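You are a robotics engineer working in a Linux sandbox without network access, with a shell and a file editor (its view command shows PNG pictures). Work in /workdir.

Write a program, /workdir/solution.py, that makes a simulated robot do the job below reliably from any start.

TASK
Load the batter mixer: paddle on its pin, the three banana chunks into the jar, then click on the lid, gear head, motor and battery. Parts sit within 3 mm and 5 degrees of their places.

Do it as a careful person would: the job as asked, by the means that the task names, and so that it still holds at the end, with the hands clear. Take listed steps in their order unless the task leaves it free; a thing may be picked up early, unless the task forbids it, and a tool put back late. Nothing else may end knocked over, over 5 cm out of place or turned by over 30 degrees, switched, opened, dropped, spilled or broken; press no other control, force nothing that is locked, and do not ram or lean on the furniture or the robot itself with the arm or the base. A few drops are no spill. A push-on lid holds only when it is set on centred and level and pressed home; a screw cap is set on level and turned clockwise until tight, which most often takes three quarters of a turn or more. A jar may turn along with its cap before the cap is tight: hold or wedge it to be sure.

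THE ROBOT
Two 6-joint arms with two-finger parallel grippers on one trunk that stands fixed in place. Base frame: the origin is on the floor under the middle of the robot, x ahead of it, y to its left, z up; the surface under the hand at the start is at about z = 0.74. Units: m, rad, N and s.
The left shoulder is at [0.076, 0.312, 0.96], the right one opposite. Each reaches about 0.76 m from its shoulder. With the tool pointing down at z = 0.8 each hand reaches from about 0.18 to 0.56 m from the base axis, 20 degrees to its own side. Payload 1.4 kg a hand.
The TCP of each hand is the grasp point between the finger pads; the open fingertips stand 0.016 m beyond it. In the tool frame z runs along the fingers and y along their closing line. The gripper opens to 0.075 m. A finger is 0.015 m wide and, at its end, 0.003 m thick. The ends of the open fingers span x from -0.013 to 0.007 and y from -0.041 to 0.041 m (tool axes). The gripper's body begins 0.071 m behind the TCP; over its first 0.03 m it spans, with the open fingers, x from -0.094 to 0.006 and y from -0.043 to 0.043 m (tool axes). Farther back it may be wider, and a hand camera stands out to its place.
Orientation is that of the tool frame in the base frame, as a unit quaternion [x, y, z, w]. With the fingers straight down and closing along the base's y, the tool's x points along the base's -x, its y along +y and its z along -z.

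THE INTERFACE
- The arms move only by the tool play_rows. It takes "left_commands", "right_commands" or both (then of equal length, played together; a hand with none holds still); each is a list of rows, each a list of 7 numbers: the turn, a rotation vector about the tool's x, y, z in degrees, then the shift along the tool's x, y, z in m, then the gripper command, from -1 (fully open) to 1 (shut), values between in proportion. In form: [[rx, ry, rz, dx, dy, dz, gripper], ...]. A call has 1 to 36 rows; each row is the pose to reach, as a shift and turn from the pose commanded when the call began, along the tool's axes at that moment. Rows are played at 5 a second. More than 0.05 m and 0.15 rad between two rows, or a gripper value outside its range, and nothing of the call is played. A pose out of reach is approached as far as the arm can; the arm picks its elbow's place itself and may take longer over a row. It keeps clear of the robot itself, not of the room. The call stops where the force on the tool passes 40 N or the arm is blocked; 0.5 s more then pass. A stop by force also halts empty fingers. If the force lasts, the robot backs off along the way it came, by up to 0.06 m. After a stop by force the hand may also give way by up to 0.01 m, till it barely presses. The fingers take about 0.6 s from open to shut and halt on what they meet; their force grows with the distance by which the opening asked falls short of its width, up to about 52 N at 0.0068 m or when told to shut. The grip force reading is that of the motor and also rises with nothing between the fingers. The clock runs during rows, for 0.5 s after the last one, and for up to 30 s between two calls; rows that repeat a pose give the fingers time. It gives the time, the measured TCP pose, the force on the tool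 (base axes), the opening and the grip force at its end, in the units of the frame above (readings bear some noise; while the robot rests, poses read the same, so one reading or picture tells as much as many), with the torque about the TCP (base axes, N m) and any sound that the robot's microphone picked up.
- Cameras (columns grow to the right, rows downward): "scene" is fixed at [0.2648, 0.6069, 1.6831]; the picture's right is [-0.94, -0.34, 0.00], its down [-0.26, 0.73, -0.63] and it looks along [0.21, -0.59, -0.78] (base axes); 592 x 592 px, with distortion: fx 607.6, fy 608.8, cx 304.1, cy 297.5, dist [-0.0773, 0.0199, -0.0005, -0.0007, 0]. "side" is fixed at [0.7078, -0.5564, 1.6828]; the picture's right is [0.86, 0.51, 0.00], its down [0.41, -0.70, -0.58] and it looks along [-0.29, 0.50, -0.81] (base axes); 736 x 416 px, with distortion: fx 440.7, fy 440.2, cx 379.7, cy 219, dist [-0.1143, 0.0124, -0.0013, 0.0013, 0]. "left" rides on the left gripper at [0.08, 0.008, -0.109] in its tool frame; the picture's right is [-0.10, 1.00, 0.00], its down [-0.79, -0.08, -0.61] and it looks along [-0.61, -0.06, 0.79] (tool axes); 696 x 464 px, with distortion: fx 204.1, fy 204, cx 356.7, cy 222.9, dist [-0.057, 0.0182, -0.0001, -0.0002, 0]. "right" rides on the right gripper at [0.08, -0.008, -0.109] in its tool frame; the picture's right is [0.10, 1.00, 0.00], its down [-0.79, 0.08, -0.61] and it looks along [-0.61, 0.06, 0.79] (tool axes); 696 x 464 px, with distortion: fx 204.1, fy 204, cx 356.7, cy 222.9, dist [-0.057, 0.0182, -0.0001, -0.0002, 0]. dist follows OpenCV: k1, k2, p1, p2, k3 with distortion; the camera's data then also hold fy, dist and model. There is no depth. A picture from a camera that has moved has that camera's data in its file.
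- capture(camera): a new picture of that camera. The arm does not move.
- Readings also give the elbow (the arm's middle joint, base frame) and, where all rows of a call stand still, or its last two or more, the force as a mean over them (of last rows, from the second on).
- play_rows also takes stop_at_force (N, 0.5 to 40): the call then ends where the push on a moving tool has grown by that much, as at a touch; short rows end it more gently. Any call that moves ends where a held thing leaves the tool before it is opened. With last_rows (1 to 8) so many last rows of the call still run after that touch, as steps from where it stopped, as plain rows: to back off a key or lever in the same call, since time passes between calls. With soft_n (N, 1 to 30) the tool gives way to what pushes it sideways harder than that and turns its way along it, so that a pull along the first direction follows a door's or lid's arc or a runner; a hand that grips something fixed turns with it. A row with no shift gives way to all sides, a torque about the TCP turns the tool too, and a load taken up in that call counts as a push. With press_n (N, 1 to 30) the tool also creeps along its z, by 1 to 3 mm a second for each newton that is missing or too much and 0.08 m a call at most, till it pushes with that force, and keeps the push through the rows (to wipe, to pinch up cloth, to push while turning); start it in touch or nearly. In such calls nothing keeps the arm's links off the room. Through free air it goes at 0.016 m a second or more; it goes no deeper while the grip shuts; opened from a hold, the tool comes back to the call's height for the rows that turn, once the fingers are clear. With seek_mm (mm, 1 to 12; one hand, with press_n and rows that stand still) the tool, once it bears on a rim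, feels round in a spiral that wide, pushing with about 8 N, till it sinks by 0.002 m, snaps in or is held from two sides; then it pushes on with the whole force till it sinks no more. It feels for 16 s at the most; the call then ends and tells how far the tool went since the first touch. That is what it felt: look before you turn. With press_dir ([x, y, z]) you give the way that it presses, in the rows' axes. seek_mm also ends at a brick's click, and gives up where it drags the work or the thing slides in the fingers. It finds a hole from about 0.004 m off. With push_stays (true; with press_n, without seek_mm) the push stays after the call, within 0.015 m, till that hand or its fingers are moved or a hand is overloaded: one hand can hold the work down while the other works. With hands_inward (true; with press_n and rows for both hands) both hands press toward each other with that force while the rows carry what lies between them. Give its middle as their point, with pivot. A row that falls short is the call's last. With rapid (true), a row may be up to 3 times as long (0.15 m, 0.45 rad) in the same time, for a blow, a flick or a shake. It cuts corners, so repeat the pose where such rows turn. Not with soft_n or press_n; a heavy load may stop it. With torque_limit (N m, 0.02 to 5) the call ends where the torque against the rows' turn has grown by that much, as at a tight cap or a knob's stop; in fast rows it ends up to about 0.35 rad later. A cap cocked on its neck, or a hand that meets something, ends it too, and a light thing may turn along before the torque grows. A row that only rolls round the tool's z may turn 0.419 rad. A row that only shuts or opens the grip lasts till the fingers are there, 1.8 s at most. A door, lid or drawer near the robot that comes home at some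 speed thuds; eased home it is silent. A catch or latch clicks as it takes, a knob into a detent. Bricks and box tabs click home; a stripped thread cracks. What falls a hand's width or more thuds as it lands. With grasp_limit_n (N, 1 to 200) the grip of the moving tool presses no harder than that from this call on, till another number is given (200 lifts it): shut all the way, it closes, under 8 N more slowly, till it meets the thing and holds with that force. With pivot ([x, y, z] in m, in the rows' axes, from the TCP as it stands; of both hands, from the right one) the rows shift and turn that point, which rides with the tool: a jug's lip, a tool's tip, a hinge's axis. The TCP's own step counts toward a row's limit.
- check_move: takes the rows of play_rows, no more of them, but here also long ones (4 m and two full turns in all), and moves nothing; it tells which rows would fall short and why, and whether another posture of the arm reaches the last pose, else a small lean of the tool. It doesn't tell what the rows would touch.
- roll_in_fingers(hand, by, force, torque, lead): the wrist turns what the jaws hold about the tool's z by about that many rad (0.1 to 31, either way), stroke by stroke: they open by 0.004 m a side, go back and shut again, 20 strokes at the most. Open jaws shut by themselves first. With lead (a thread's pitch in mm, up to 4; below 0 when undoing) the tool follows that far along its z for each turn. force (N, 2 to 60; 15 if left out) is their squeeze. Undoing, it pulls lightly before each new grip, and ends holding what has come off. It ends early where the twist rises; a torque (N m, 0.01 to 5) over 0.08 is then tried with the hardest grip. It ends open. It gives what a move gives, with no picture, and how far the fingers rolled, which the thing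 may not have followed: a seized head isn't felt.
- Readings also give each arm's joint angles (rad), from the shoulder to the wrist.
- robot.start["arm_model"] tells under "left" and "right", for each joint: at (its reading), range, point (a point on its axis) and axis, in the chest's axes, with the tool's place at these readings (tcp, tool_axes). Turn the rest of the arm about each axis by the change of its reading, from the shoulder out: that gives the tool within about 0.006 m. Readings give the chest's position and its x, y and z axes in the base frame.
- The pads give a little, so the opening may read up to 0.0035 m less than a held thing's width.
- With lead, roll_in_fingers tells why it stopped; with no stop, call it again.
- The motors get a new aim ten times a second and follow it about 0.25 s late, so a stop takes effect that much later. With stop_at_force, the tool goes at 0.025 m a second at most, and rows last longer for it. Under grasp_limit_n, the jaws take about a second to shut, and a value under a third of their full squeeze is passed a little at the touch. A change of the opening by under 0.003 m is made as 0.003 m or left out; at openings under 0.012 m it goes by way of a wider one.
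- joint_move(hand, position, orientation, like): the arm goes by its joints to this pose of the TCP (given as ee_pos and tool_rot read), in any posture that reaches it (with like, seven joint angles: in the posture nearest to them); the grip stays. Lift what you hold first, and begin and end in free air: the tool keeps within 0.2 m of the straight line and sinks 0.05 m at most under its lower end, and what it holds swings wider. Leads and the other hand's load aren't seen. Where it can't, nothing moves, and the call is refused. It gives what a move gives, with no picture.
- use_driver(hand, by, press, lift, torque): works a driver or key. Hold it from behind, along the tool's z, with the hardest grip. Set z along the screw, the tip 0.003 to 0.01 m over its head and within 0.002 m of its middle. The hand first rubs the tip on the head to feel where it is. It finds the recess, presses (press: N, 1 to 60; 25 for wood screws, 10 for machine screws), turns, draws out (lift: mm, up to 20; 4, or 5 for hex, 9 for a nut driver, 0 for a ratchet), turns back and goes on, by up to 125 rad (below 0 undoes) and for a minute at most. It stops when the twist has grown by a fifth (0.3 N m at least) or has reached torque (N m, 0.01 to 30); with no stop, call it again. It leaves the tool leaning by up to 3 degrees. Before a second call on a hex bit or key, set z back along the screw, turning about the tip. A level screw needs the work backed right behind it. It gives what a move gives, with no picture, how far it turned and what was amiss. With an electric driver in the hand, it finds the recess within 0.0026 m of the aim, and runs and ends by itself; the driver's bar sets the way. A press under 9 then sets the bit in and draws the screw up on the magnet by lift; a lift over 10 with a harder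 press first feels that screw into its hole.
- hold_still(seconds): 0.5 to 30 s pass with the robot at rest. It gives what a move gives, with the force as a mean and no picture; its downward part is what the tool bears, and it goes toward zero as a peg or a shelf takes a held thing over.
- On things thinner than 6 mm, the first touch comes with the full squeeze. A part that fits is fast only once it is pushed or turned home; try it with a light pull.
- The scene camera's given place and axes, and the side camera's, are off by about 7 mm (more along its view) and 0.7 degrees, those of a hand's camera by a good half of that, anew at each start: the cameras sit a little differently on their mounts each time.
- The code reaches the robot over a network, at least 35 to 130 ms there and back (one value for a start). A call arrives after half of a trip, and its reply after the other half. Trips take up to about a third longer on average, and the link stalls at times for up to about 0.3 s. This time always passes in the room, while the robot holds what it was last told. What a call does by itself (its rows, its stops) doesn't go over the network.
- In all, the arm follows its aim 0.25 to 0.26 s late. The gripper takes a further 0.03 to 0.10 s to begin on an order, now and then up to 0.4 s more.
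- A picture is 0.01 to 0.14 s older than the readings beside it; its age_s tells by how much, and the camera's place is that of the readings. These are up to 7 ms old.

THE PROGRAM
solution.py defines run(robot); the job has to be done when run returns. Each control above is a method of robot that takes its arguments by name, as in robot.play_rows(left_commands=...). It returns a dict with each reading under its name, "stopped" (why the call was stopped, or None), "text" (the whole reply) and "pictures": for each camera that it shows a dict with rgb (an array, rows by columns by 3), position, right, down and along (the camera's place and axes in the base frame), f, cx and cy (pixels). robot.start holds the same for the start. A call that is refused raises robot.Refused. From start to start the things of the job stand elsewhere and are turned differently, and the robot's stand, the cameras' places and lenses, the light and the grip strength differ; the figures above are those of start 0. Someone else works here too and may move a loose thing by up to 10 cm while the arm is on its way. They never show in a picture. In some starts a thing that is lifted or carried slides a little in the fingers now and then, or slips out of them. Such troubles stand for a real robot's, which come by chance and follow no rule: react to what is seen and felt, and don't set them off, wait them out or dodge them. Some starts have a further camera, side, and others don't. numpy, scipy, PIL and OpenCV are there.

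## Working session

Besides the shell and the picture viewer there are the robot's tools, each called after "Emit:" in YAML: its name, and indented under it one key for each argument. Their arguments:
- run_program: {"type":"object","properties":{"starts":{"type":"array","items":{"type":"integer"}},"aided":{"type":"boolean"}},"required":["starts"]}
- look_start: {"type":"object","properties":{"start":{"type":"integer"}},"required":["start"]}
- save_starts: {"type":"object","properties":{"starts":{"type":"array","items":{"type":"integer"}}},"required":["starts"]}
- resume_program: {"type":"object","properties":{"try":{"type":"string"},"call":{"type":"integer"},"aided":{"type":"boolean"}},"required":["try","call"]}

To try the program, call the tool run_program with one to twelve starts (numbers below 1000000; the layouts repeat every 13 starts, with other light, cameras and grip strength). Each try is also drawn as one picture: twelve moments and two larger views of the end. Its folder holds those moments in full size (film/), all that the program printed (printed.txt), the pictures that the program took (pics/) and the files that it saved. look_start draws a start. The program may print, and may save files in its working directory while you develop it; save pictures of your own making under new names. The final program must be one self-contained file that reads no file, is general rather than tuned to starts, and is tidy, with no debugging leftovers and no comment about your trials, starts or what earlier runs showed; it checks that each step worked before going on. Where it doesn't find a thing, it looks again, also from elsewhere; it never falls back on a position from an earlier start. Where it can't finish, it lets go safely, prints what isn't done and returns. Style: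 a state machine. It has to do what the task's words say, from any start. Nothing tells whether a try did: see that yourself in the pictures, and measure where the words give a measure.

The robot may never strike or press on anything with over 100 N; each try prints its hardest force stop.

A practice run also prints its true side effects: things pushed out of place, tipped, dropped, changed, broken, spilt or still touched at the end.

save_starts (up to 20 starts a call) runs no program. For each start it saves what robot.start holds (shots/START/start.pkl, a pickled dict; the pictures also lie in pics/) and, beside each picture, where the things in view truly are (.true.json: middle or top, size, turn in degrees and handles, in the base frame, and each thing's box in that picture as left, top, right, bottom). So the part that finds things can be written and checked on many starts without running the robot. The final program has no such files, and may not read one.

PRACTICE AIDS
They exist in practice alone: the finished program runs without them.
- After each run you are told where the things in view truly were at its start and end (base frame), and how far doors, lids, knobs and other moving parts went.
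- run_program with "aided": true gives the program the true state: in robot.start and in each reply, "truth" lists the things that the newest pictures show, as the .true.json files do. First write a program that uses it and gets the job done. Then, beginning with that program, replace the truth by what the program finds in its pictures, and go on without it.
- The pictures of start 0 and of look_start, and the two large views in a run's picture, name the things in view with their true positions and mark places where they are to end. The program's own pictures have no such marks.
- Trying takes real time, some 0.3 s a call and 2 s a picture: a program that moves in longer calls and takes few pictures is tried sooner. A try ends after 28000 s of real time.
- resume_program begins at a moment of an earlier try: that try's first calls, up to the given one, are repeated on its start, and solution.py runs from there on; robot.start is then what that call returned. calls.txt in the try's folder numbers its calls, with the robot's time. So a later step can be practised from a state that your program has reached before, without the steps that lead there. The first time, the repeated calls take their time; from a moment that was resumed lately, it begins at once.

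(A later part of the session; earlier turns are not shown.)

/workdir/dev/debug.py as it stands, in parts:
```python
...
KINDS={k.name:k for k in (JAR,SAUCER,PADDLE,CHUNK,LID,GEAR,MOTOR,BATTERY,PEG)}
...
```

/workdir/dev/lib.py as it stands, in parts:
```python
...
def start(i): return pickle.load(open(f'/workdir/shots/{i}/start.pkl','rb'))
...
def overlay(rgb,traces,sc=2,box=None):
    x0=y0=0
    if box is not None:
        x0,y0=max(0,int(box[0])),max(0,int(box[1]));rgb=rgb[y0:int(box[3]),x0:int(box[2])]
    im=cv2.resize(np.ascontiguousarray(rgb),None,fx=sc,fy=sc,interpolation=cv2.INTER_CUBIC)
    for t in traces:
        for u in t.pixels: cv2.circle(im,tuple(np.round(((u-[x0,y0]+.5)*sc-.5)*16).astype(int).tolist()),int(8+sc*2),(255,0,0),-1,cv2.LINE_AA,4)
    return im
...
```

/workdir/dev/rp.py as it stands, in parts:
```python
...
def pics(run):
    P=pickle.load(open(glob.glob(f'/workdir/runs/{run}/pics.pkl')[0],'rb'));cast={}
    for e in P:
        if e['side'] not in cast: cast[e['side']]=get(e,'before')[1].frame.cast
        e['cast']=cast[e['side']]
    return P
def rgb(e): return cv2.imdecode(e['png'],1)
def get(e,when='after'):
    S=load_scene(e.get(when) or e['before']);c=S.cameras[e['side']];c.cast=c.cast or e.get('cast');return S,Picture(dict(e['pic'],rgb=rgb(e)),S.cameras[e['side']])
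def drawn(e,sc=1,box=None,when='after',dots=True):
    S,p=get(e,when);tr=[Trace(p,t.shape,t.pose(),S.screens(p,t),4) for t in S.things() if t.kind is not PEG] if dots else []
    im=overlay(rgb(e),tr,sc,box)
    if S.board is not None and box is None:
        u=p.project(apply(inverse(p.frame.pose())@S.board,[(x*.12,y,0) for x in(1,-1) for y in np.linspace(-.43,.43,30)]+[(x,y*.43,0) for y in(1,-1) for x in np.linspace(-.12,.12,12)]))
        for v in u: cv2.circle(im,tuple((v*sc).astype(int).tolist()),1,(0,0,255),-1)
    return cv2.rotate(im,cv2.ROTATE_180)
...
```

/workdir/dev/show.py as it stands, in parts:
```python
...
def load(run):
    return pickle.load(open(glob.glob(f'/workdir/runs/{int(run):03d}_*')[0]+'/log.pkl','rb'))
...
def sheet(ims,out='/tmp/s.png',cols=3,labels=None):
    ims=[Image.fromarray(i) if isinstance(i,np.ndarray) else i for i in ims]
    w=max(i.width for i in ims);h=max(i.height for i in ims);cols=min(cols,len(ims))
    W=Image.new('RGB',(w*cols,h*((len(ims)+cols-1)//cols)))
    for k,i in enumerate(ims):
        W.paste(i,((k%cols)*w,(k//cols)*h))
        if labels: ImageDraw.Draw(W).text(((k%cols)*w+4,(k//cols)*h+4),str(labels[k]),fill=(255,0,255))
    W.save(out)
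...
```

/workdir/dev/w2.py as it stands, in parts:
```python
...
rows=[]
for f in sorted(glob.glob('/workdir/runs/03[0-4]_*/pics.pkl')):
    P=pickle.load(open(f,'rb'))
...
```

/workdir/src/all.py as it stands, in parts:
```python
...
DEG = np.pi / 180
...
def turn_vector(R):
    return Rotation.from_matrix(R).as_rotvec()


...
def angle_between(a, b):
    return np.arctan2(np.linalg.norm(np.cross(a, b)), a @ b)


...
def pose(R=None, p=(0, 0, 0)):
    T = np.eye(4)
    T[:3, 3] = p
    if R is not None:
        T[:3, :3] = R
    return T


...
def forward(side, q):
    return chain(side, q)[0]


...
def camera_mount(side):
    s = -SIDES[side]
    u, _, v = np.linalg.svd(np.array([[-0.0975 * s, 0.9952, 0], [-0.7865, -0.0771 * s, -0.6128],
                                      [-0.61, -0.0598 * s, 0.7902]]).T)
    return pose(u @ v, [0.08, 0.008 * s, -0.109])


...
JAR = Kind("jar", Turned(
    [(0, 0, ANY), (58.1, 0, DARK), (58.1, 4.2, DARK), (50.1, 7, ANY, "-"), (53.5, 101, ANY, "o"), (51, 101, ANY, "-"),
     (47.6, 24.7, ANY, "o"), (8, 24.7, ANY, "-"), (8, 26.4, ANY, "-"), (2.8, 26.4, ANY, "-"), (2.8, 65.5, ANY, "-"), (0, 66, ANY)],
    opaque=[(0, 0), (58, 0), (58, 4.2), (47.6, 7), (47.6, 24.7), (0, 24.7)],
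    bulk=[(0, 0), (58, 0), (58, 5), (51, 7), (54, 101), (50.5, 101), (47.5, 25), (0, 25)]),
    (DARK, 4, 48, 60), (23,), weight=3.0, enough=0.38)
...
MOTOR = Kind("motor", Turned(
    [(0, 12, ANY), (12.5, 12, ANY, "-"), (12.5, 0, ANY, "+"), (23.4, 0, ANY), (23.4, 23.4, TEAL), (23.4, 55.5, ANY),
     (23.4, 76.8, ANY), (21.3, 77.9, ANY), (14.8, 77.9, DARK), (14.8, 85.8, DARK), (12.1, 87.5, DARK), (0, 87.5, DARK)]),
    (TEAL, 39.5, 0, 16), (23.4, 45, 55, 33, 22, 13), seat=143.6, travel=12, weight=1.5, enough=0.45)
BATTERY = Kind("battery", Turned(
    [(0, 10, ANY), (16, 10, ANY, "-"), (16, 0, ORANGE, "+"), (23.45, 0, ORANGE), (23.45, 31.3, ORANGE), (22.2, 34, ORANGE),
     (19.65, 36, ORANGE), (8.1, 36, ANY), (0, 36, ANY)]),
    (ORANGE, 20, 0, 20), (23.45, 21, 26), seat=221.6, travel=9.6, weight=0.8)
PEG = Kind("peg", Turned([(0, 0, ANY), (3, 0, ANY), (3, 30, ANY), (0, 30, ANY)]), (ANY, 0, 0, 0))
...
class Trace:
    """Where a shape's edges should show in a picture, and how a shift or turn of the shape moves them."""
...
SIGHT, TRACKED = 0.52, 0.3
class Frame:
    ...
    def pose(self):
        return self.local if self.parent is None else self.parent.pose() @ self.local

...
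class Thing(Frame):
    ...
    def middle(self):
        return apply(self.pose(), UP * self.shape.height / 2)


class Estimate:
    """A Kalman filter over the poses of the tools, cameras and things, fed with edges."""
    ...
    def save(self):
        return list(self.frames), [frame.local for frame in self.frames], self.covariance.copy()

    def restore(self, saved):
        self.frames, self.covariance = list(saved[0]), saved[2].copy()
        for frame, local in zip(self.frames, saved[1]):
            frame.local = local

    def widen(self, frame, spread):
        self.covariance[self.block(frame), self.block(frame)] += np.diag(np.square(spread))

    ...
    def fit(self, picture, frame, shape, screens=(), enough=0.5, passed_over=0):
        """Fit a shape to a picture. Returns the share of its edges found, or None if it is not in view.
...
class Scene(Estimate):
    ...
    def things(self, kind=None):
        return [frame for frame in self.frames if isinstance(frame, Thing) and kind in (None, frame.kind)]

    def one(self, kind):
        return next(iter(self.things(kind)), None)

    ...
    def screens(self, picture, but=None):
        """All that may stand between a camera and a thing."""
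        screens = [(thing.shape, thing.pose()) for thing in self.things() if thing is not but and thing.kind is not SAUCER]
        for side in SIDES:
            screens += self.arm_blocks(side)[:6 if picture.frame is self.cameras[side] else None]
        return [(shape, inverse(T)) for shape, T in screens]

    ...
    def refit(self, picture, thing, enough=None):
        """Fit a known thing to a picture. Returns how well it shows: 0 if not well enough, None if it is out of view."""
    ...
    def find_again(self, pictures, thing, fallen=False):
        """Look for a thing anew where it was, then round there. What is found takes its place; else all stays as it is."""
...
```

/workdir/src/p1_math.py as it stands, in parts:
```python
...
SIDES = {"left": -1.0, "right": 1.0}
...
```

View /tmp/s.png

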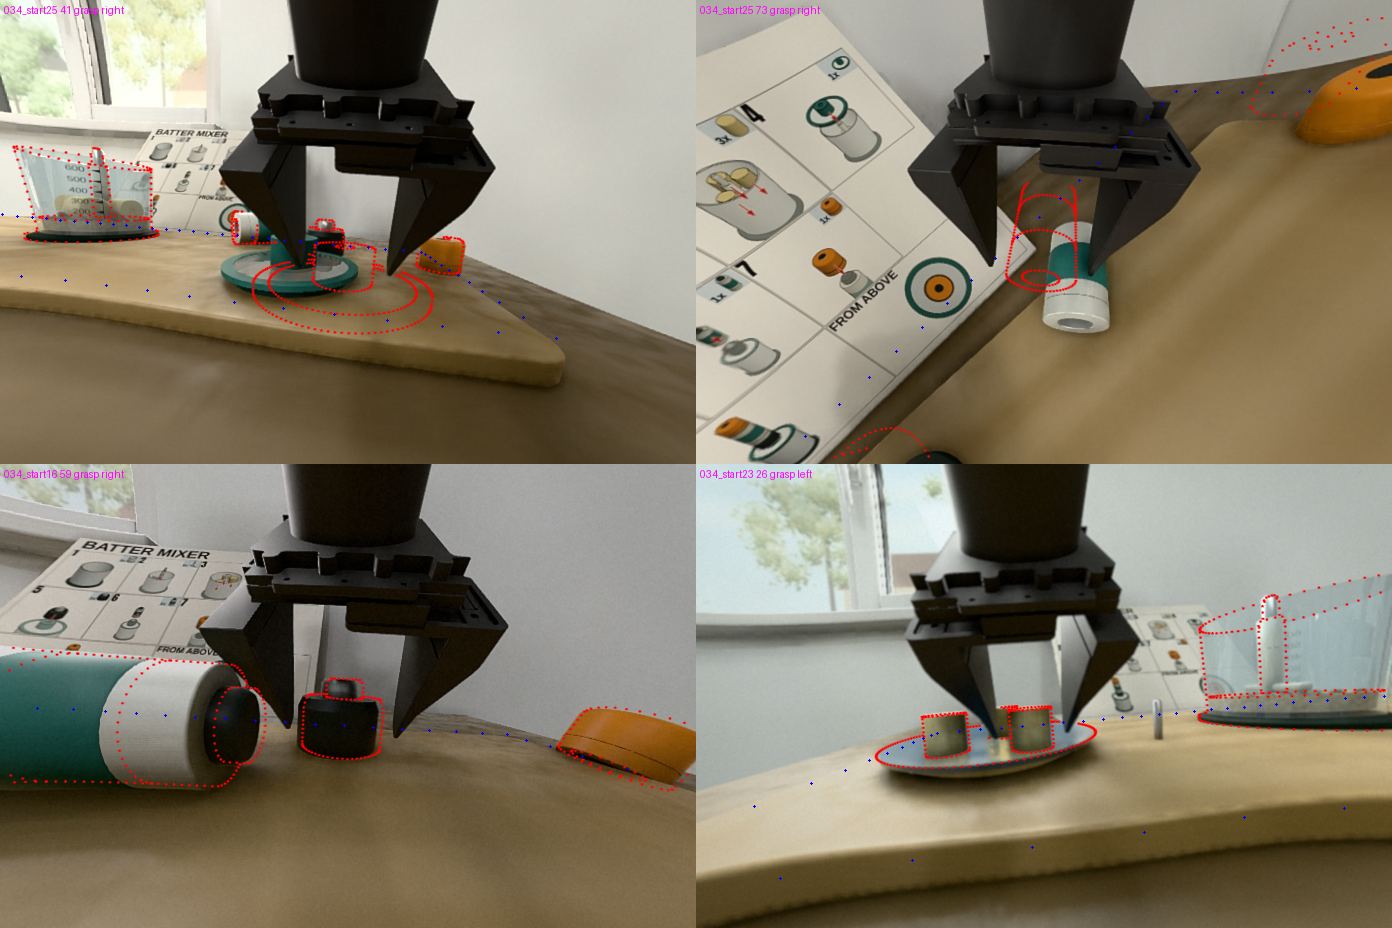

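```bash
cd /workdir/dev; grep -B22 -A14 "motor is not between" ../runs/034_start25/log.txt | cut -c1-150; OMP_NUM_THREADS=1 python3 - <<'E'
from rp import *
P=pics('034_start25');np.set_printoptions(precision=1)
for i in range(68,79):
    e=P[i];print(i,e['side'],e['state'],[ (f[3]/DEG) for f in e['before']['frames'][1:2]],[ (f[3]/DEG) for f in e['after']['frames'][1:2]],e['after']['frames'][1][4]/DEG,[(t['name'][:5],t['centre']) for t in e['truth'] if t['name'][:3] in('mot','bat')])
ims=[drawn(P[71]),drawn(P[72],when='before'),drawn(P[72]),drawn(P[76])];sheet(ims,cols=2)
E
```

```text
   #226 r n1 F[-2.9 -0.7  0.9] w72.0 g0.0  
   #227 r n8 F[5.5 4.3 0.1] w72.0 g0.1  
== inspect gear head #227 t=324 real=619
  pic70 #228 right TRUE d[0. 0.] foot112 tilt0 jar[0.54, 0.092, 0.804]
  pic71 #229 left TRUE d[0. 0.] foot112 tilt0 jar[0.54, 0.092, 0.804]
     jar ok 0.65 e[ -6.5 -12.9  12.5] tl0/0 
     jar ok 0.67 e[ -6.6 -12.7  12.5] tl0/0 
     gear head ok 0.73 e[ -6.3 -12.8  -0.6] tl1/0 
     gear head ok 0.70 e[ -6.8 -13.3  -0.5] tl0/0 
== choose motor #231 t=331 real=627
== approach motor #231 t=331 real=627
     pick right c3.4 th75 sk0 h16 staged=False q[ 9.  73.6 38.1 60.9 66.1 53.4]
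  pic72 #234 right 
     jar FAIL 0.32 e[ -6.6 -12.8  27.2] tl0/0 
     find jar None
     find jar None
     find motor 0.82 e[ -2.1 -12.1  -0.4] tl91/90
     pick right c4.4 th85 sk0 h14 staged=True q[11.1 65.1 52.7 48.  74.6 59.7]
== grasp motor #234 t=339 real=642
     settle 11 calls [-0.9 -0.1 -1.4] lag [ 0.2 -0.1  0.3 -1.1  0.8  0. ]
  pic73 #247 right 
     motor FAIL 0.30 e[-10.1 -20.1   0.6] tl91/90 
  !!  the motor is not between the fingers
== recover motor #247 t=356 real=674
  pic74 #250 right 
  pic75 #251 left 
     jar ok 0.67 e[ -5.3 -11.6  27.1] tl0/0 
     jar ok 0.70 e[ -5.3 -11.7  27.1] tl0/0 
     motor ok 0.76 e[-12.4 -11.9   1.1] tl91/90 
== choose motor #251 t=363 real=682
== approach motor #251 t=363 real=682
     pick right c3.8 th95 sk0 h44 staged=True q[11.6 62.4 56.6 41.8 83.  59.9]
  pic76 #254 right 
     find motor 0.85 e[-9.3 -7.3  1. ] tl90/90
     pick right c3.8 th95 sk0 h44 staged=True q[12.2 63.2 55.  42.2 83.7 59.8]
== grasp motor #254 t=370 real=695
     settle 2 calls [ 0.8  0.5 -0.1] lag [ 0.1  0.1 -0.4  0.7 -0.7  0. ]
68 right insert [array([-0.8,  1.3, -0.7,  4.1,  3. ,  1. ])] [array([-0.8,  1.1, -0.8,  4.3,  3. ,  1. ])] [39.3 44.2 74.9  6.9 86.  -2.2] [('motor', [0.597, -0.125, 0.778]), ('batte', [0.539, -0.365, 0.772])]
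69 left insert [array([-0.8,  1.3, -0.7,  4.1,  3. ,  1. ])] [array([-0.8,  1.1, -0.8,  4.3,  3. ,  1. ])] [39.3 44.2 74.9  6.9 86.  -2.2] [('motor', [0.597, -0.125, 0.778]), ('batte', [0.539, -0.365, 0.772])]
70 right inspect [array([-0.8,  1.1, -0.8,  4.3,  3. ,  1. ])] [array([-0.6,  1.2, -0.5,  4.1,  2.9,  1. ])] [39.1 32.7 81.9 12.6 85.9 -2.1] [('motor', [0.597, -0.125, 0.778]), ('batte', [0.539, -0.365, 0.772])]
71 left inspect [array([-0.8,  1.1, -0.8,  4.3,  3. ,  1. ])] [array([-0.6,  1.2, -0.5,  4.1,  2.9,  1. ])] [39.1 32.7 81.9 12.6 85.9 -2.1] [('motor', [0.597, -0.125, 0.778]), ('batte', [0.539, -0.365, 0.772])]
72 right approach [array([-0.6,  1.2, -0.5,  4.1,  2.9,  1. ])] [array([-1. ,  3.5,  1.4,  5.9,  2.1,  2.8])] [ 7.1 68.1 30.1 70.1 63.7 49.5] [('motor', [0.597, -0.125, 0.778]), ('batte', [0.539, -0.365, 0.772])]
73 right grasp [array([-1. ,  3.5,  1.4,  5.9,  2.1,  2.8])] [array([-1. ,  3.5,  1.4,  5.9,  2.1,  2.8])] [12.4 61.3 51.1 42.4 73.8 57.1] [('motor', [0.605, -0.117, 0.777]), ('batte', [0.539, -0.365, 0.772])]
74 right recover [array([-1. ,  3.5,  1.4,  5.9,  2.1,  2.8])] [array([ 0.3,  1.8, -0.9,  3.8,  2.5,  1.4])] [  1.1  -9.9 114.8  32.6  87.8  -2.6] [('motor', [0.605, -0.117, 0.777]), ('batte', [0.539, -0.365, 0.772])]
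75 left recover [array([-1. ,  3.5,  1.4,  5.9,  2.1,  2.8])] [array([ 0.3,  1.8, -0.9,  3.8,  2.5,  1.4])] [  1.1  -9.9 114.8  32.6  87.8  -2.6] [('motor', [0.605, -0.117, 0.777]), ('batte', [0.539, -0.365, 0.772])]
76 right approach [array([ 0.3,  1.8, -0.9,  3.8,  2.5,  1.4])] [array([-0.3,  1.1, -1.1,  4. ,  2.8,  1. ])] [10.5 50.3 59.2 46.2 80.2 57.5] [('motor', [0.605, -0.117, 0.777]), ('batte', [0.539, -0.365, 0.772])]
77 right grasp [array([-0.3,  1.1, -1.1,  4. ,  2.8,  1. ])] [array([-0.4,  1.1, -1.1,  4. ,  2.7,  0.9])] [12.4 61.9 56.5 38.1 80.4 58.9] [('motor', [0.605, -0.117, 0.777]), ('batte', [0.539, -0.365, 0.772])]
78 right grasp [array([-0.4,  1.1, -1.1,  4. ,  2.7,  0.9])] [array([-0.4,  1.1, -1.1,  4. ,  2.7,  0.9])] [12.4 61.2 52.9 44.4 80.3 59. ] [('motor', [0.598, -0.119, 0.793]), ('batte', [0.539, -0.365, 0.772])]
```

View /tmp/s.png

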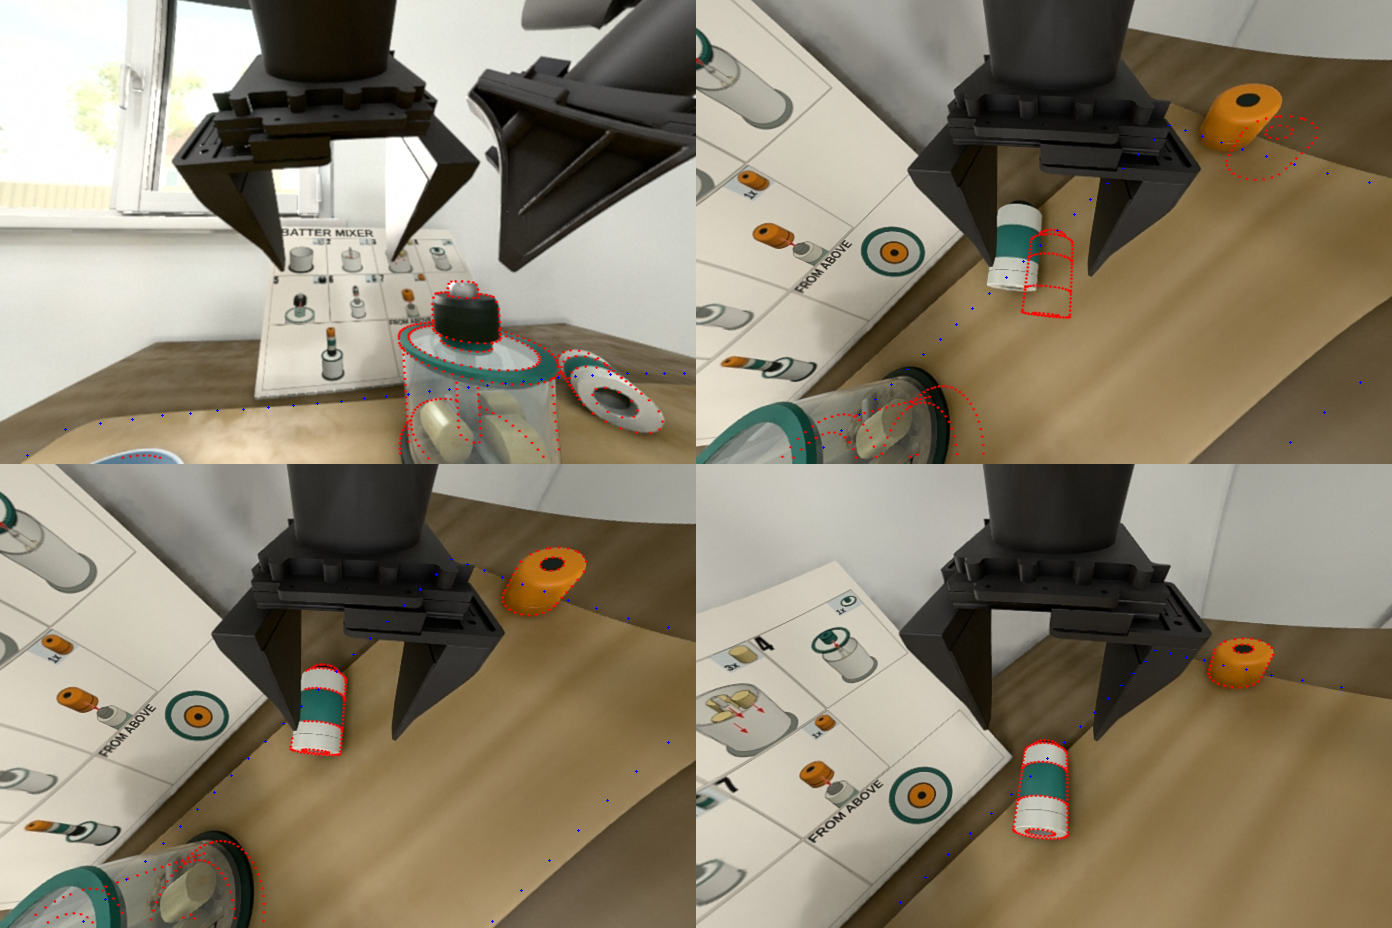

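```bash
cd /workdir/dev; OMP_NUM_THREADS=1 python3 - <<'E'
from rp import *
np.set_printoptions(precision=1)
out=[]
for f in sorted(glob.glob('/workdir/runs/03[34]_*/pics.pkl')):
    P=pickle.load(open(f,'rb'))
    for i,e in enumerate(P):
        s=e['side'];q=[x for x in e['before']['frames'][:2] if x[1]==s][0][4]
        T=forward(s,q)@camera_mount(s);d=np.array(e['pic']['position'])-T[:3,3];a=angle_between(np.array(e['pic']['along']),T[:3,2])/DEG
        out.append((np.linalg.norm(d)*1000,a,f.split('/')[3],i,e['state']))
o=np.array([x[:2] for x in out]);print(np.percentile(o,[50,90,99,100],axis=0).T)
for x in sorted(out,reverse=True)[:16]: print(np.round(x[:2],1),*x[2:])
C=pickle.load(open('/workdir/runs/034_start25/calls.pkl','rb'))
for c in C:
    if 232<=c['n']<=237: print(c['n'],len(c['k'].get('right_commands',())),c['r']['time'],c['q']['right']/DEG,c['before']['right']/DEG if c['before']['right'] is not None else None,c['r']['right_force'],[l for l in c['r']['text'].split('\n') if not l.startswith(('left_','right_','time','chest','truth','left joints','right joints'))])
print(P[0]['pic'].keys())
E
```

```text
[[1.2 1.6 1.9 2.3]
 [0.1 0.1 0.2 0.6]]
[2.3 0.3] 033_start12 81 approach
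[2.2 0.1] 033_start11 107 finish
[2.1 0.1] 033_start0 0 survey
[2.1 0.1] 033_start10 161 choose
[2.  0.1] 033_start0 25 account
[2. 0.] 033_start0 24 drop
[2.  0.1] 033_start11 23 grasp
[2.  0.1] 033_start10 147 recover
[2.  0.1] 033_start4 34 grasp
[2.  0.1] 033_start10 163 choose
[2.  0.1] 033_start4 107 aim
[2. 0.] 033_start0 23 drop
[2.  0.1] 033_start0 32 drop
[2.  0.1] 033_start4 21 grasp
[1.9 0.2] 033_start5 28 recover
[1.9 0.1] 033_start10 128 approach
232 1 335.1 [  0.6  -8.4 117.1  34.4  87.3  -1. ] [  0.2  -9.2 117.7  35.3  87.6  -0.5] [5.0, 0.2, 1.2] []
233 18 339.3 [ 7.1 68.1 30.1 70.1 63.7 49.5] [  0.2  -9.2 117.7  35.3  87.6  -0.5] [-10.7, -1.9, -1.4] []
235 16 345.8 [12.1 61.6 50.7 42.6 71.3 57. ] [ 7.5 69.1 29.6 70.8 62.4 50.2] [10.1, 2.2, 1.9] []
236 2 346.7 [12.2 61.4 51.1 43.1 72.2 57.1] [12.4 60.5 52.1 40.6 73.  57.3] [-3.3, -2.2, 0.9] []
237 2 347.7 [12.4 61.4 50.9 43.5 73.2 57.1] [12.6 61.6 50.7 43.6 74.6 57. ] [2.5, -0.3, 2.9] []
dict_keys(['position', 'right', 'down', 'along', 'f', 'cx', 'cy', 'fy', 'dist', 'model', 'age_s'])
```

```bash
cd /workdir/dev; OMP_NUM_THREADS=1 python3 - <<'E'
from rp import *
np.set_printoptions(precision=1)
P=pics('034_start25');e=P[72];print(e['pic']['age_s'])
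S,p=get(e,'before');tool=S.tools['right'];q0=tool.local.copy();T0=p.frame.pose()
# hand-picked correspondences in the rotated picture
from scipy.optimize import least_squares
sv=S.save();best=None
for j,d in [(j,d) for j in range(5) for d in(-9,-6,-3,3,6,9)]:
    S.restore(sv);tool.local=q0+np.eye(6)[j]*d*DEG;S.widen(tool,np.ones(6)*3*DEG);qs=[]
    for k in (BATTERY,MOTOR,JAR):
        t=S.one(k);qs.append(S.fit(p,t,t.shape,S.screens(p,t),.35) or 0)
    if sum(qs)>1.6: print(j,d,np.round(qs,2).tolist(),(tool.local-q0)/DEG,(p.frame.pose()-T0)[:3,3]*1000,turn_vector(p.frame.pose()[:3,:3]@T0[:3,:3].T)/DEG)
C=pickle.load(open('/workdir/runs/034_start25/calls.pkl','rb'))
c=[c for c in C if c['n']==233][0];print(np.array(c['k']['right_commands'])[-6:]*[1,1,1,1000,1000,1000,1]);print(c['r']['text'][:900])
E
```

```text
0.023
0 -6 [0.9, 0.75, 0.55] [-0.2 -0.8  8.2 -0.9 -0.6 -0.1] [-10.9  -3.3 -19.8] [ 0.1  6.4 -0. ]
0 -3 [0.9, 0.74, 0.55] [-0.2 -0.8  8.1 -0.9 -0.6 -0.1] [-10.9  -3.3 -19.8] [ 0.1  6.4 -0. ]
0 3 [0.9, 0.75, 0.55] [-0.2 -0.7  8.1 -0.9 -0.6 -0.1] [-10.8  -3.2 -19.7] [ 0.1  6.4 -0. ]
1 -6 [0.91, 0.75, 0.59] [-0.2 -1.4  9.3 -1.6 -0.6 -0.1] [-11.7  -3.5 -19.8] [ 0.1  6.2 -0. ]
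1 -3 [0.9, 0.75, 0.57] [-0.2 -1.   8.7 -1.2 -0.6 -0.1] [-11.2  -3.4 -19.8] [ 0.1  6.3 -0. ]
1 3 [0.9, 0.74, 0.55] [-0.2 -0.4  7.5 -0.5 -0.6 -0.1] [-10.4  -3.1 -19.7] [ 0.1  6.4 -0. ]
1 6 [0.9, 0.74, 0.54] [-0.2 -0.1  6.8 -0.2 -0.6 -0. ] [ -9.8  -2.9 -19.8] [ 0.1  6.4 -0. ]
2 -3 [0.9, 0.74, 0.54] [-0.2 -0.1  6.8 -0.1 -0.6 -0.1] [ -9.9  -2.9 -19.7] [0.1 6.5 0. ]
2 3 [0.9, 0.75, 0.58] [-0.2 -1.4  9.3 -1.6 -0.7 -0.1] [-11.7  -3.5 -19.8] [ 0.1  6.3 -0.1]
2 6 [0.9, 0.76, 0.61] [-0.3 -1.9 10.3 -2.2 -0.7 -0.1] [-12.5  -3.8 -19.8] [ 0.1  6.2 -0.1]
2 9 [0.95, 0.77, 0.63] [-0.3 -2.3 11.1 -2.6 -0.7 -0.2] [-13.1  -4.  -19.9] [ 0.1  6.1 -0.1]
3 3 [0.96, 0.74, 0.54] [-0.2 -0.3  7.1 -0.3 -0.6 -0.1] [-10.2  -3.1 -19.7] [0.1 6.4 0. ]
3 6 [0.96, 0.73, 0.53] [-0.1  0.4  5.9  0.5 -0.6 -0.1] [ -9.5  -2.8 -19.4] [0.1 6.6 0. ]
4 -6 [0.9, 0.75, 0.55] [-0.2 -0.7  8.1 -0.8 -0.6 -0.1] [-10.9  -3.2 -19.7] [ 0.1  6.4 -0. ]
4 -3 [0.9, 0.75, 0.55] [-0.2 -0.7  8.1 -0.8 -0.6 -0.1] [-10.8  -3.2 -19.7] [ 0.1  6.4 -0. ]
4 3 [0.9, 0.74, 0.56] [-0.2 -0.8  8.1 -0.9 -0.6 -0.1] [-10.8  -3.2 -19.8] [ 0.1  6.4 -0. ]
4 6 [0.9, 0.75, 0.56] [-0.2 -0.8  8.3 -1.  -0.6 -0.1] [-10.9  -3.2 -19.8] [ 0.1  6.3 -0. ]
4 9 [0.89, 0.74, 0.56] [-0.2 -0.8  8.2 -1.  -0.6 -0.1] [-10.8  -3.2 -19.8] [ 0.1  6.4 -0. ]
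[[-14.5  28.5  38.8 -92.1 128.9 157.2  -0.8]
 [-14.6  31.3  42.2 -88.4 138.7 171.8  -0.8]
 [-14.5  34.3  45.6 -83.  148.2 186.   -0.8]
 [-14.4  36.3  47.9 -78.4 154.3 195.2  -0.8]
 [-14.3  37.3  49.  -75.8 157.4 199.7  -0.8]
 [-14.3  37.3  49.  -75.8 157.4 199.7  -0.8]]
time: 339.3
left_ee_pos: [0.3912, 0.3064, 0.9725]
left_tool_rot: [-0.035, 0.961, 0.004, 0.275]
left_force: [0.9, -0.5, -2.9]
left_moment: [0.0, -0.08, 0.09]
left_grip_width: 0.0746
left_grip_force: 0.0
left_joint angles: [-0.017, -0.113, 0.0, 2.014, 0.684, 1.588, 0.051]
left_elbow: [0.05, 0.2999, 1.2219]
right_ee_pos: [0.5734, -0.1317, 0.8727]
right_tool_rot: [0.329, 0.911, 0.246, -0.02]
right_force: [-10.7, -1.9, -1.4]
right_moment: [-0.08, -0.13, -0.01]
right_grip_width: 0.067
right_grip_force: 0.1
right_joint angles: [0.124, 1.189, 0.0, 0.525, 1.223, 1.112, 0.864]
right_elbow: [0.3228, -0.2671, 1.0581]
right joints allow a turn about the tool's z of: [1.047, -0.175]
chest position: [0.0001, -0.0002, 0.9601]
chest axes: [[1.0, 0.0, 0.0], [0.0, 1.0, 0.0], [0.0, 0.0, 1.0]]
```

```bash
cd /workdir/dev; grep -n "JOINT_LOW\b.*=\|JOINT_HIGH.*=" ../src/p1_math.py; sed -n 1,140p ../src/p5_plan.py; OMP_NUM_THREADS=1 python3 - <<'E'
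from rp import *
np.set_printoptions(precision=1)
rows=[]
for f in sorted(glob.glob('/workdir/runs/03[0-4]_*/pics.pkl')):
    P=pickle.load(open(f,'rb'))
    for i,e in enumerate(P):
        if 'after' not in e or e['state']=='survey': continue
        j=list(SIDES).index(e['side']);b,a=e['before']['frames'][j],e['after']['frames'][j];d=(a[3]-b[3])/DEG
        if b[4][2]<50*DEG or abs(d[1:4].sum())>1.6: print(f.split('/')[3],i,e['state'],e['side'][0],b[4]/DEG,d,round(d[1:4].sum(),1))
print(start(0)['arm_model']['right'])
E
```

```text
88:JOINT_LOW = np.array([-2.583, -1.536, 0.24, -1.536, 0.035, -2.059])
89:JOINT_HIGH = np.array([3.019, 2.059, 3.054, 1.536, 3.107, 2.059])


# ---------------------------------------------------------------- planning

OTHER = {"left": "right", "right": "left"}
SPINS = np.array([pose(rz(angle)) for angle in np.arange(36) * 10 * DEG])
HAND_CORNERS = {side: np.vstack([PALM.corners, CUFF.corners, CAMERA_CASE[side].corners]) for side in SIDES}
DETOURS = np.pad([(-0.15, 0, 0), (-0.3, 0.1, 0.1), (-0.3, 0.3, 0), (-0.55, 0.25, 0.2), (-0.6, 0.6, -0.1), (-0.9, 0.6, 0.2),
                  (0, -0.3, 0.3), (0, -0.6, 0.6)], ((0, 0), (1, 2)))
ROOMY_LOW, ROOMY_HIGH = np.array([[-1.3, -1.43, 0.52, -1.43, 0.44, -1.96], [1.3, 1.95, 2.85, 1.43, 2.7, 1.96]])
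LEAFLET_FOOT, LEAFLET_LEAN, LEAST_REACH = 0.135, 0.35, 0.22
STAGING_COST, ROLLING_COST, CRAMPED = 2.0, 0.3, 9.0
HOVER, ABOVE, JAR_SHIFT = 4 * MM, 30 * MM, 38 * MM
STAGING_SPOTS = [(x, y, z) for x, z in ((-0.19, TABLE_TOP - BOARD_TOP), (-0.05, 0)) for y in np.arange(-4, 5) * 0.085]

Pick = namedtuple("Pick", "cost side grasp opening staged")


def lookout(side, inward, reach, height, tilt):
    """Joint angles with the hand swung in toward the robot's middle and leaning forward, both by degrees."""
    heading = SIDES[side] * inward * DEG
    place = shoulder(side) * [1, 1, 0] + [reach * np.cos(heading), reach * np.sin(heading), height]
    return solve_joints(side, pose(leaning(heading, tilt * DEG), place))


PARKED = {side: lookout(side, 0, 0.33, 0.97, 32) for side in SIDES}


def strain(q):
    """How awkward postures are; without end where they leave no room for corrections."""
    roomy = ((q > ROOMY_LOW) & (q < ROOMY_HIGH)).all(axis=-1)
    cost = (3 * np.maximum(abs(q[..., 0]) - 0.8, 0) ** 2 + 10 * np.maximum(1.0 - q[..., 2], 0) ** 2
            + 2 * np.maximum(q[..., 2] - 2.3, 0) ** 2 + 0.6 * (q[..., 4] - np.pi / 2) ** 2 + 0.15 * q[..., 5] ** 2)
    return np.where(roomy, cost, np.inf)


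def crowding(slack):
    cost = 0.4 * np.maximum(1 - slack / (5 * MM), 0) ** 2 + np.maximum(-slack / MM, 0)
    return np.where(slack > -7 * MM, cost, np.inf)


class Room:
    """What one arm has to keep clear of, at some opening and perhaps with a thing in hand."""

    def __init__(self, scene, side, width, skip=(), others=None, close=()):
        self.side, self.width, self.board = side, width, inverse(scene.board)
        tool = scene.tools[side]
        things = [thing for thing in scene.things() if thing not in skip]
        held = [apply(thing.local, thing.shape.skin) for thing in things if thing.parent is tool]
        self.load = held[0] if held else np.zeros((0, 3))
        self.things = [(thing.shape, inverse(thing.pose()), apply(thing.pose(), thing.shape.skin), thing.middle(),
                        0 if thing.kind is SAUCER or thing in close else 5 * MM)
                       for thing in things if thing.parent is not tool]
        other = scene.tools[OTHER[side]]
        others = [other.true_joints()] if others is None else others
        self.blocks = [(block, inverse(T), apply(T, block.middle)) for q in others for block, T in arm_blocks(other.side, q, OPENING)]
        self.leaflet = max([LEAFLET_FOOT] + [apply(self.board, each[2])[:, 0].max() for each in self.things])
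        self.tips = np.vstack([apply(place, block.corners) for block, place in gripper_blocks(width)[:4]] + [HAND_CORNERS[side]])

    def floor_slack(self, points, margins):
        local = apply(self.board, points)
        behind = self.leaflet + LEAFLET_LEAN * local[..., 2] - local[..., 0] + 10 * MM + np.maximum(abs(local[..., 1]) - 0.36, 0)
        gaps = [points[..., 2] - TABLE_TOP, BOARD.distance(local), behind, PLINTH.distance(points)]
        return (np.min(gaps, axis=0) - margins).min(axis=-1)

    def rough_slack(self, tools):
        """Room between the hand and the table, board or leaflet, for many tool poses at once."""
        points = np.einsum("nij,kj->nki", tools[:, :3, :3], self.tips) + tools[:, None, :3, 3]
        return self.floor_slack(points, 0.04 * np.linalg.norm(self.tips, axis=1))

    def slack(self, q):
        """Room to spare round the arm, beyond a margin that grows with the distance from the fingers."""
        T, blocks = forward(self.side, q), arm_blocks(self.side, q, self.width)
        points = np.vstack([apply(place, block.points) for block, place in blocks] + [apply(T, self.load)])
        margins = np.minimum(0.04 * np.linalg.norm(points - T[:3, 3], axis=1), 15 * MM)
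        slack = min(self.floor_slack(points, margins), np.hypot(*(T[:3, 3] - shoulder(self.side))[:2]) - LEAST_REACH, 40 * MM)
        for shape, back, skin, middle, berth in self.things:
            near = np.linalg.norm(points - middle, axis=1) < 0.08 + max(shape.height / 2, 0.05)
            if near.any():
                gaps = [block.distance(apply(inverse(place), skin)).min() - margin * MM
                        for (block, place), margin in zip(blocks, (0, 1, 0, 1, 3, 4, 4))]
                slack = min(slack, min(*gaps, (shape.distance(apply(back, points[near])) - margins[near]).min()) - berth)
        for block, back, middle in self.blocks:
            near = np.linalg.norm(points - middle, axis=1) < block.span + 0.07
            if near.any():
                slack = min(slack, block.distance(apply(back, points[near])).min() - 25 * MM)
        return slack

    def rough_cost(self, ways, extra=0.0):
        """For rows of tool poses, what it costs to reach all of a row, leaving the things aside."""
        cost = np.zeros(ways.shape[:-3]) + extra
        for stage in range(ways.shape[-3]):
            left = np.isfinite(cost)
            cost[left] += strain(solve_joints(self.side, ways[left, stage])) / ways.shape[-3]
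        left = np.isfinite(cost)
        cost[left] += crowding(self.rough_slack(ways[left, 0]))
        return cost

    def choose(self, ways, extra=0.0, checks=(), tries=150):
        """Of rows of tool poses, the cheapest whose poses are all clear: (cost, index), or (inf, None).

        The checks give further costs for a row's index, and are asked only where it matters.
        """
        rough, best = self.rough_cost(ways, extra), (np.inf, None)
        for i in np.argsort(rough)[:tries]:
            if rough[i] >= best[0]:
                break
            cost = rough[i]
            for q in solve_joints(self.side, ways[i]):
                if cost < best[0]:
                    cost += 0.5 * crowding(self.slack(q))
            for check in checks:
                if cost < best[0]:
                    cost += check(i)
            best = min(best, (cost, i), key=lambda each: each[0])
        return best

    def toll(self, start, T):
        """Nothing if there is a free way from some joint angles to a tool pose, else without end."""
        return 0 if self.route(start, solve_joints(self.side, T)) else np.inf

    def route(self, start, goal):
        """Joint waypoints to a goal that keep clear of everything, or None."""
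        return self.route_with(18 * MM, start, goal) or self.route_with(8 * MM, start, goal)

    def route_with(self, berth, start, goal):
        ends = [(forward(self.side, q)[:3, 3], min(self.slack(q), berth) - 2 * MM) for q in (start, goal)]

        def clear(a, b):
            points = np.linspace(a, b, int(2.5 * steps_between(self.side, a, b)) + 2)[1:]
            for q in points[np.argsort(np.arange(len(points)) % 4)]:
                place = forward(self.side, q)[:3, 3]
                if self.slack(q) < min(berth, *(slack + 0.1 * np.linalg.norm(place - end) for end, slack in ends)):
                    return False
            return True

        def detours(q, moves):
            points = np.clip(q + moves, JOINT_LOW + 0.1, JOINT_HIGH - 0.1)
            return [q] + [point for point in points if clear(q, point)]

030_start2 81 align l [37.9 51.4 44.1 31.5 87.9 -1.6] [-0.1  0.6  0.3 -0.4  0.3 -0.6] 0.5
030_start2 97 align r [23.3 37.7 48.7 51.6 94.   0.4] [ 0.3  0.   0.4  1.   0.4 -0.3] 1.4
030_start3 37 drop l [25.9 46.2 49.5 70.  91.5  4.1] [ 0.3 -0.2  0.1  0.5  0.7  0.2] 0.4
030_start4 70 grasp r [  8.9  66.3  45.3  41.9  68.  -34.9] [-0. -0. -0. -0.  0. -0.] -0.0
030_start4 78 recover l [ 73.1  76.6  18.   81.4 105.3 -66.8] [-0.4 -0.7  0.7  0.2 -0.5 -0.1] 0.2
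030_start4 80 approach l [ 73.2  76.6  25.8  78.  105.3 -66.9] [ 0.1 -0.1  0.1  0.1  0.7  0.1] 0.1
030_start4 81 grasp l [ 71.1  75.7  37.   48.2 104.1 -72.7] [0. 0. 0. 0. 0. 0.] 0.0
030_start4 82 recover l [ 71.8  86.1  14.1  64.2 101.6 -68.9] [-0.1 -0.1  0.1 -0.  -0.  -0. ] 0.0
030_start5 74 grasp l [ 42.6  77.8  35.3  10.8 104.7  12.1] [-0.   0.  -0.3  0.6 -0.2 -0.5] 0.3
030_start7 85 grasp r [ 23.5  64.5  49.   47.2 105.1  75.6] [ 0.2  0.   0.1  0.1 -0.2 -0.2] 0.3
030_start7 88 grasp r [ 23.5  63.9  44.5  54.3 106.   77.4] [-0.  0.  0. -0.  0.  0.] -0.0
030_start7 108 align r [36.6 43.3 42.2 42.2 92.1  5.6] [-0.5  0.1  0.2 -0.2  0.4 -0.2] 0.1
033_start10 71 grasp l [  57.    75.9   42.8   28.1  119.5 -112.6] [ 0.  -0.1 -0.   0.  -0.3 -0. ] -0.1
033_start10 72 grasp l [  57.    74.4   42.2   33.5  119.6 -112.7] [-0. -0. -0.  0. -0. -0.] -0.0
033_start11 23 grasp r [51.4 70.8 49.5 10.9 91.2 -0.1] [-0.1  0.2 -0.  -0.3  0.3 -0.1] -0.1
033_start11 24 grasp r [51.4 68.6 47.8 15.7 91.1 -0.1] [-0. -0. -0. -0. -0.  0.] -0.0
033_start12 37 drop l [24.6 50.8 48.8 64.6 91.5  3.3] [ 0.2  0.3  0.1 -0.4  0.9 -0. ] 0.0
033_start12 81 approach r [ 8.  63.5 40.  63.5 65.6 53.5] [-0.1 -0.5 -0.4 -0.3 -0.7 -0.3] -1.2
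033_start4 89 align r [30.2 39.5 49.6 42.2 90.6  0.5] [ 0.2  0.2  0.2 -0.5  0.3 -0.3] -0.1
033_start8 80 grasp r [ 11.6  72.   42.   35.4  53.4 -15.9] [ 0.1 -0.   0.1  0.1  0.1 -0.1] 0.1
033_start8 81 grasp r [ 11.6  71.2  39.   40.9  53.2 -15.9] [ 0. -0.  0.  0. -0. -0.] 0.0
034_start19 75 approach r [20.8 59.3 55.1 82.1 72.4 54.8] [-0.7  0.3  0.7  0.7 -0.3  2.1] 1.7
034_start19 80 align l [ -0.1  -7.4 115.7  37.7  88.5   3.2] [-0.7  1.1 -0.2  1.6  0.1  1.8] 2.6
034_start20 75 grasp r [ 24.1  62.3  49.8  50.5 106.8  76.8] [ 0. -0. -0. -0. -0.  0.] -0.0
034_start21 15 approach r [26.4 52.  63.9 14.1 95.4 29.8] [ 0.   1.8  0.6  0.  -0.2  0. ] 2.4
034_start21 16 recover r [  2.   -8.  115.   35.8  91.    3.5] [-0.2 -1.2 -1.2  0.3  0.1 -0.1] -2.1
034_start23 89 grasp l [  55.9   76.3   42.2   28.3  118.4 -113. ] [ 0.1  0.1  0.  -0.1 -0.2 -0. ] -0.0
034_start23 90 grasp l [  56.1   76.3   43.    27.   120.6 -112.9] [-0.1  0.   0.  -0.   0.1 -0. ] -0.0
034_start23 91 grasp l [  56.    74.    42.9   31.3  120.7 -113. ] [ 0. -0.  0.  0. -0. -0.] 0.0
034_start24 22 drop r [19.5 50.5 49.4 55.2 91.7 -0.1] [ 0.3 -0.2 -0.1 -0.6 -0.2  0. ] -0.9
034_start25 72 approach r [ 7.1 68.1 30.1 70.1 63.7 49.5] [-0.4  2.3  1.9  1.8 -0.8  1.8] 5.9
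034_start25 74 recover r [  1.1  -9.9 114.8  32.6  87.8  -2.6] [ 1.4 -1.7 -2.3 -2.1  0.5 -1.5] -6.1
034_start26 71 grasp r [19.8 66.6 47.2 31.2 95.5 10.8] [-0.  0. -0.  0. -0. -0.] 0.0
034_start32 21 drop l [27.  50.3 49.5 63.5 89.   3.9] [-0.4  0.3  0.1 -0.4  0.5 -0. ] -0.0
034_start32 78 grasp l [19.7 71.6 45.8 16.  81.7 11. ] [0.2 0.  0.1 0.  0.1 0.2] 0.1
034_start32 79 grasp l [19.8 71.6 45.9 15.9 83.2 11.4] [-0. -0.  0.  0.  0.  0.] 0.0
034_start32 80 grasp l [19.7 70.8 44.2 21.7 83.  11.6] [-0.   0.   0.   0.  -0.  -0.1] 0.0
{'at': [0.5606, 0.30491, 0.0, 1.43309, 1.39749, 1.55753, 0.55205], 'range': [[-2.58309, 3.01942], [-1.53589, 2.05949], [0.0, 0.0], [0.03491, 3.05433], [-1.53589, 1.53589], [0.03491, 3.10669], [-2.05949, 2.05949]], 'point': [[0.06, -0.3, -0.0409], [0.0769, -0.2893, 0.0], [0.0769, -0.2893, 0.0], [0.1441, -0.2472, 0.2518], [0.3571, -0.1135, 0.2702], [0.391, -0.0922, 0.1964], [0.3575, -0.1127, 0.1609]], 'axis': [[0.0, 0.0, 1.0], [-0.5316, 0.847, 0.0], [0.0, 0.0, 0.0], [-0.5316, 0.847, 0.0], [-0.5316, 0.847, 0.0], [-0.847, -0.5316, -0.006], [-0.0019, 0.0144, -0.9999]], 'slides': [False, False, False, False, False, False, False], 'tcp': [0.3132, -0.1112, 0.03], 'tool_axes': [[-1.0, -0.0086, 0.0018], [-0.0086, 0.9999, 0.0144], [-0.0019, 0.0144, -0.9999]]}
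```

```bash
cd /workdir/dev; cat > f1.py <<'E'
from rp import *
np.set_printoptions(precision=2)
run,i=sys.argv[1].split(':');e=pics(run)[int(i)];S,p=get(e,'before');kind=KINDS[sys.argv[2]]
t=S.things(kind)[int(sys.argv[3]) if len(sys.argv)>3 else 0];eye=p.frame.pose()[:3,3]
for th in S.things():
    if th is not t and th.parent is None and th.kind is not PEG and np.linalg.norm(th.middle()-eye)<SIGHT: print(th.kind.name,S.refit(p,th))
ims=[];lab=[]
f=Estimate.fit
def fit(self,picture,frame,shape,screens=(),enough=.5,passed_over=0):
    T=frame.pose();sv=self.save();r=f(self,picture,frame,shape,screens,.301,passed_over);tr=Trace(picture,shape,frame.pose(),screens)
    print('from',T[:3,2],T[:3,3]*1000,'->',frame.pose()[:3,2],frame.middle()*1000,r,len(tr.pixels))
    if len(ims)<6:
        c=tr.pixels.mean(axis=0) if len(tr.pixels) else (300,200);ims.append(overlay(rgb(e),[tr],4,(c[0]-55,c[1]-55,c[0]+55,c[1]+55)));lab.append(str(r))
    if not r or r<enough: self.restore(sv)
    return r
Estimate.fit=fit
r=S.find_again([p],t,bool(os.environ.get('FALLEN')));print(r and r.pose()[:3,2]);sheet(ims,labels=lab)
E
OMP_NUM_THREADS=1 python3 f1.py 034_start24:38 "banana chunk"
```

```text
jar 0.46662460446056137
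saucer 0.7089702431610438
from [-0.    0.03  1.  ] [541.31 242.23 759.37] -> [0.   0.02 1.  ] [486.   241.39 772.31] 0.3472484054330447 90
from [0. 0. 1.] [494.06 246.   759.  ] -> [ 0.01 -0.01  1.  ] [488.17 247.07 771.2 ] 0.4207294756328887 90
None
```

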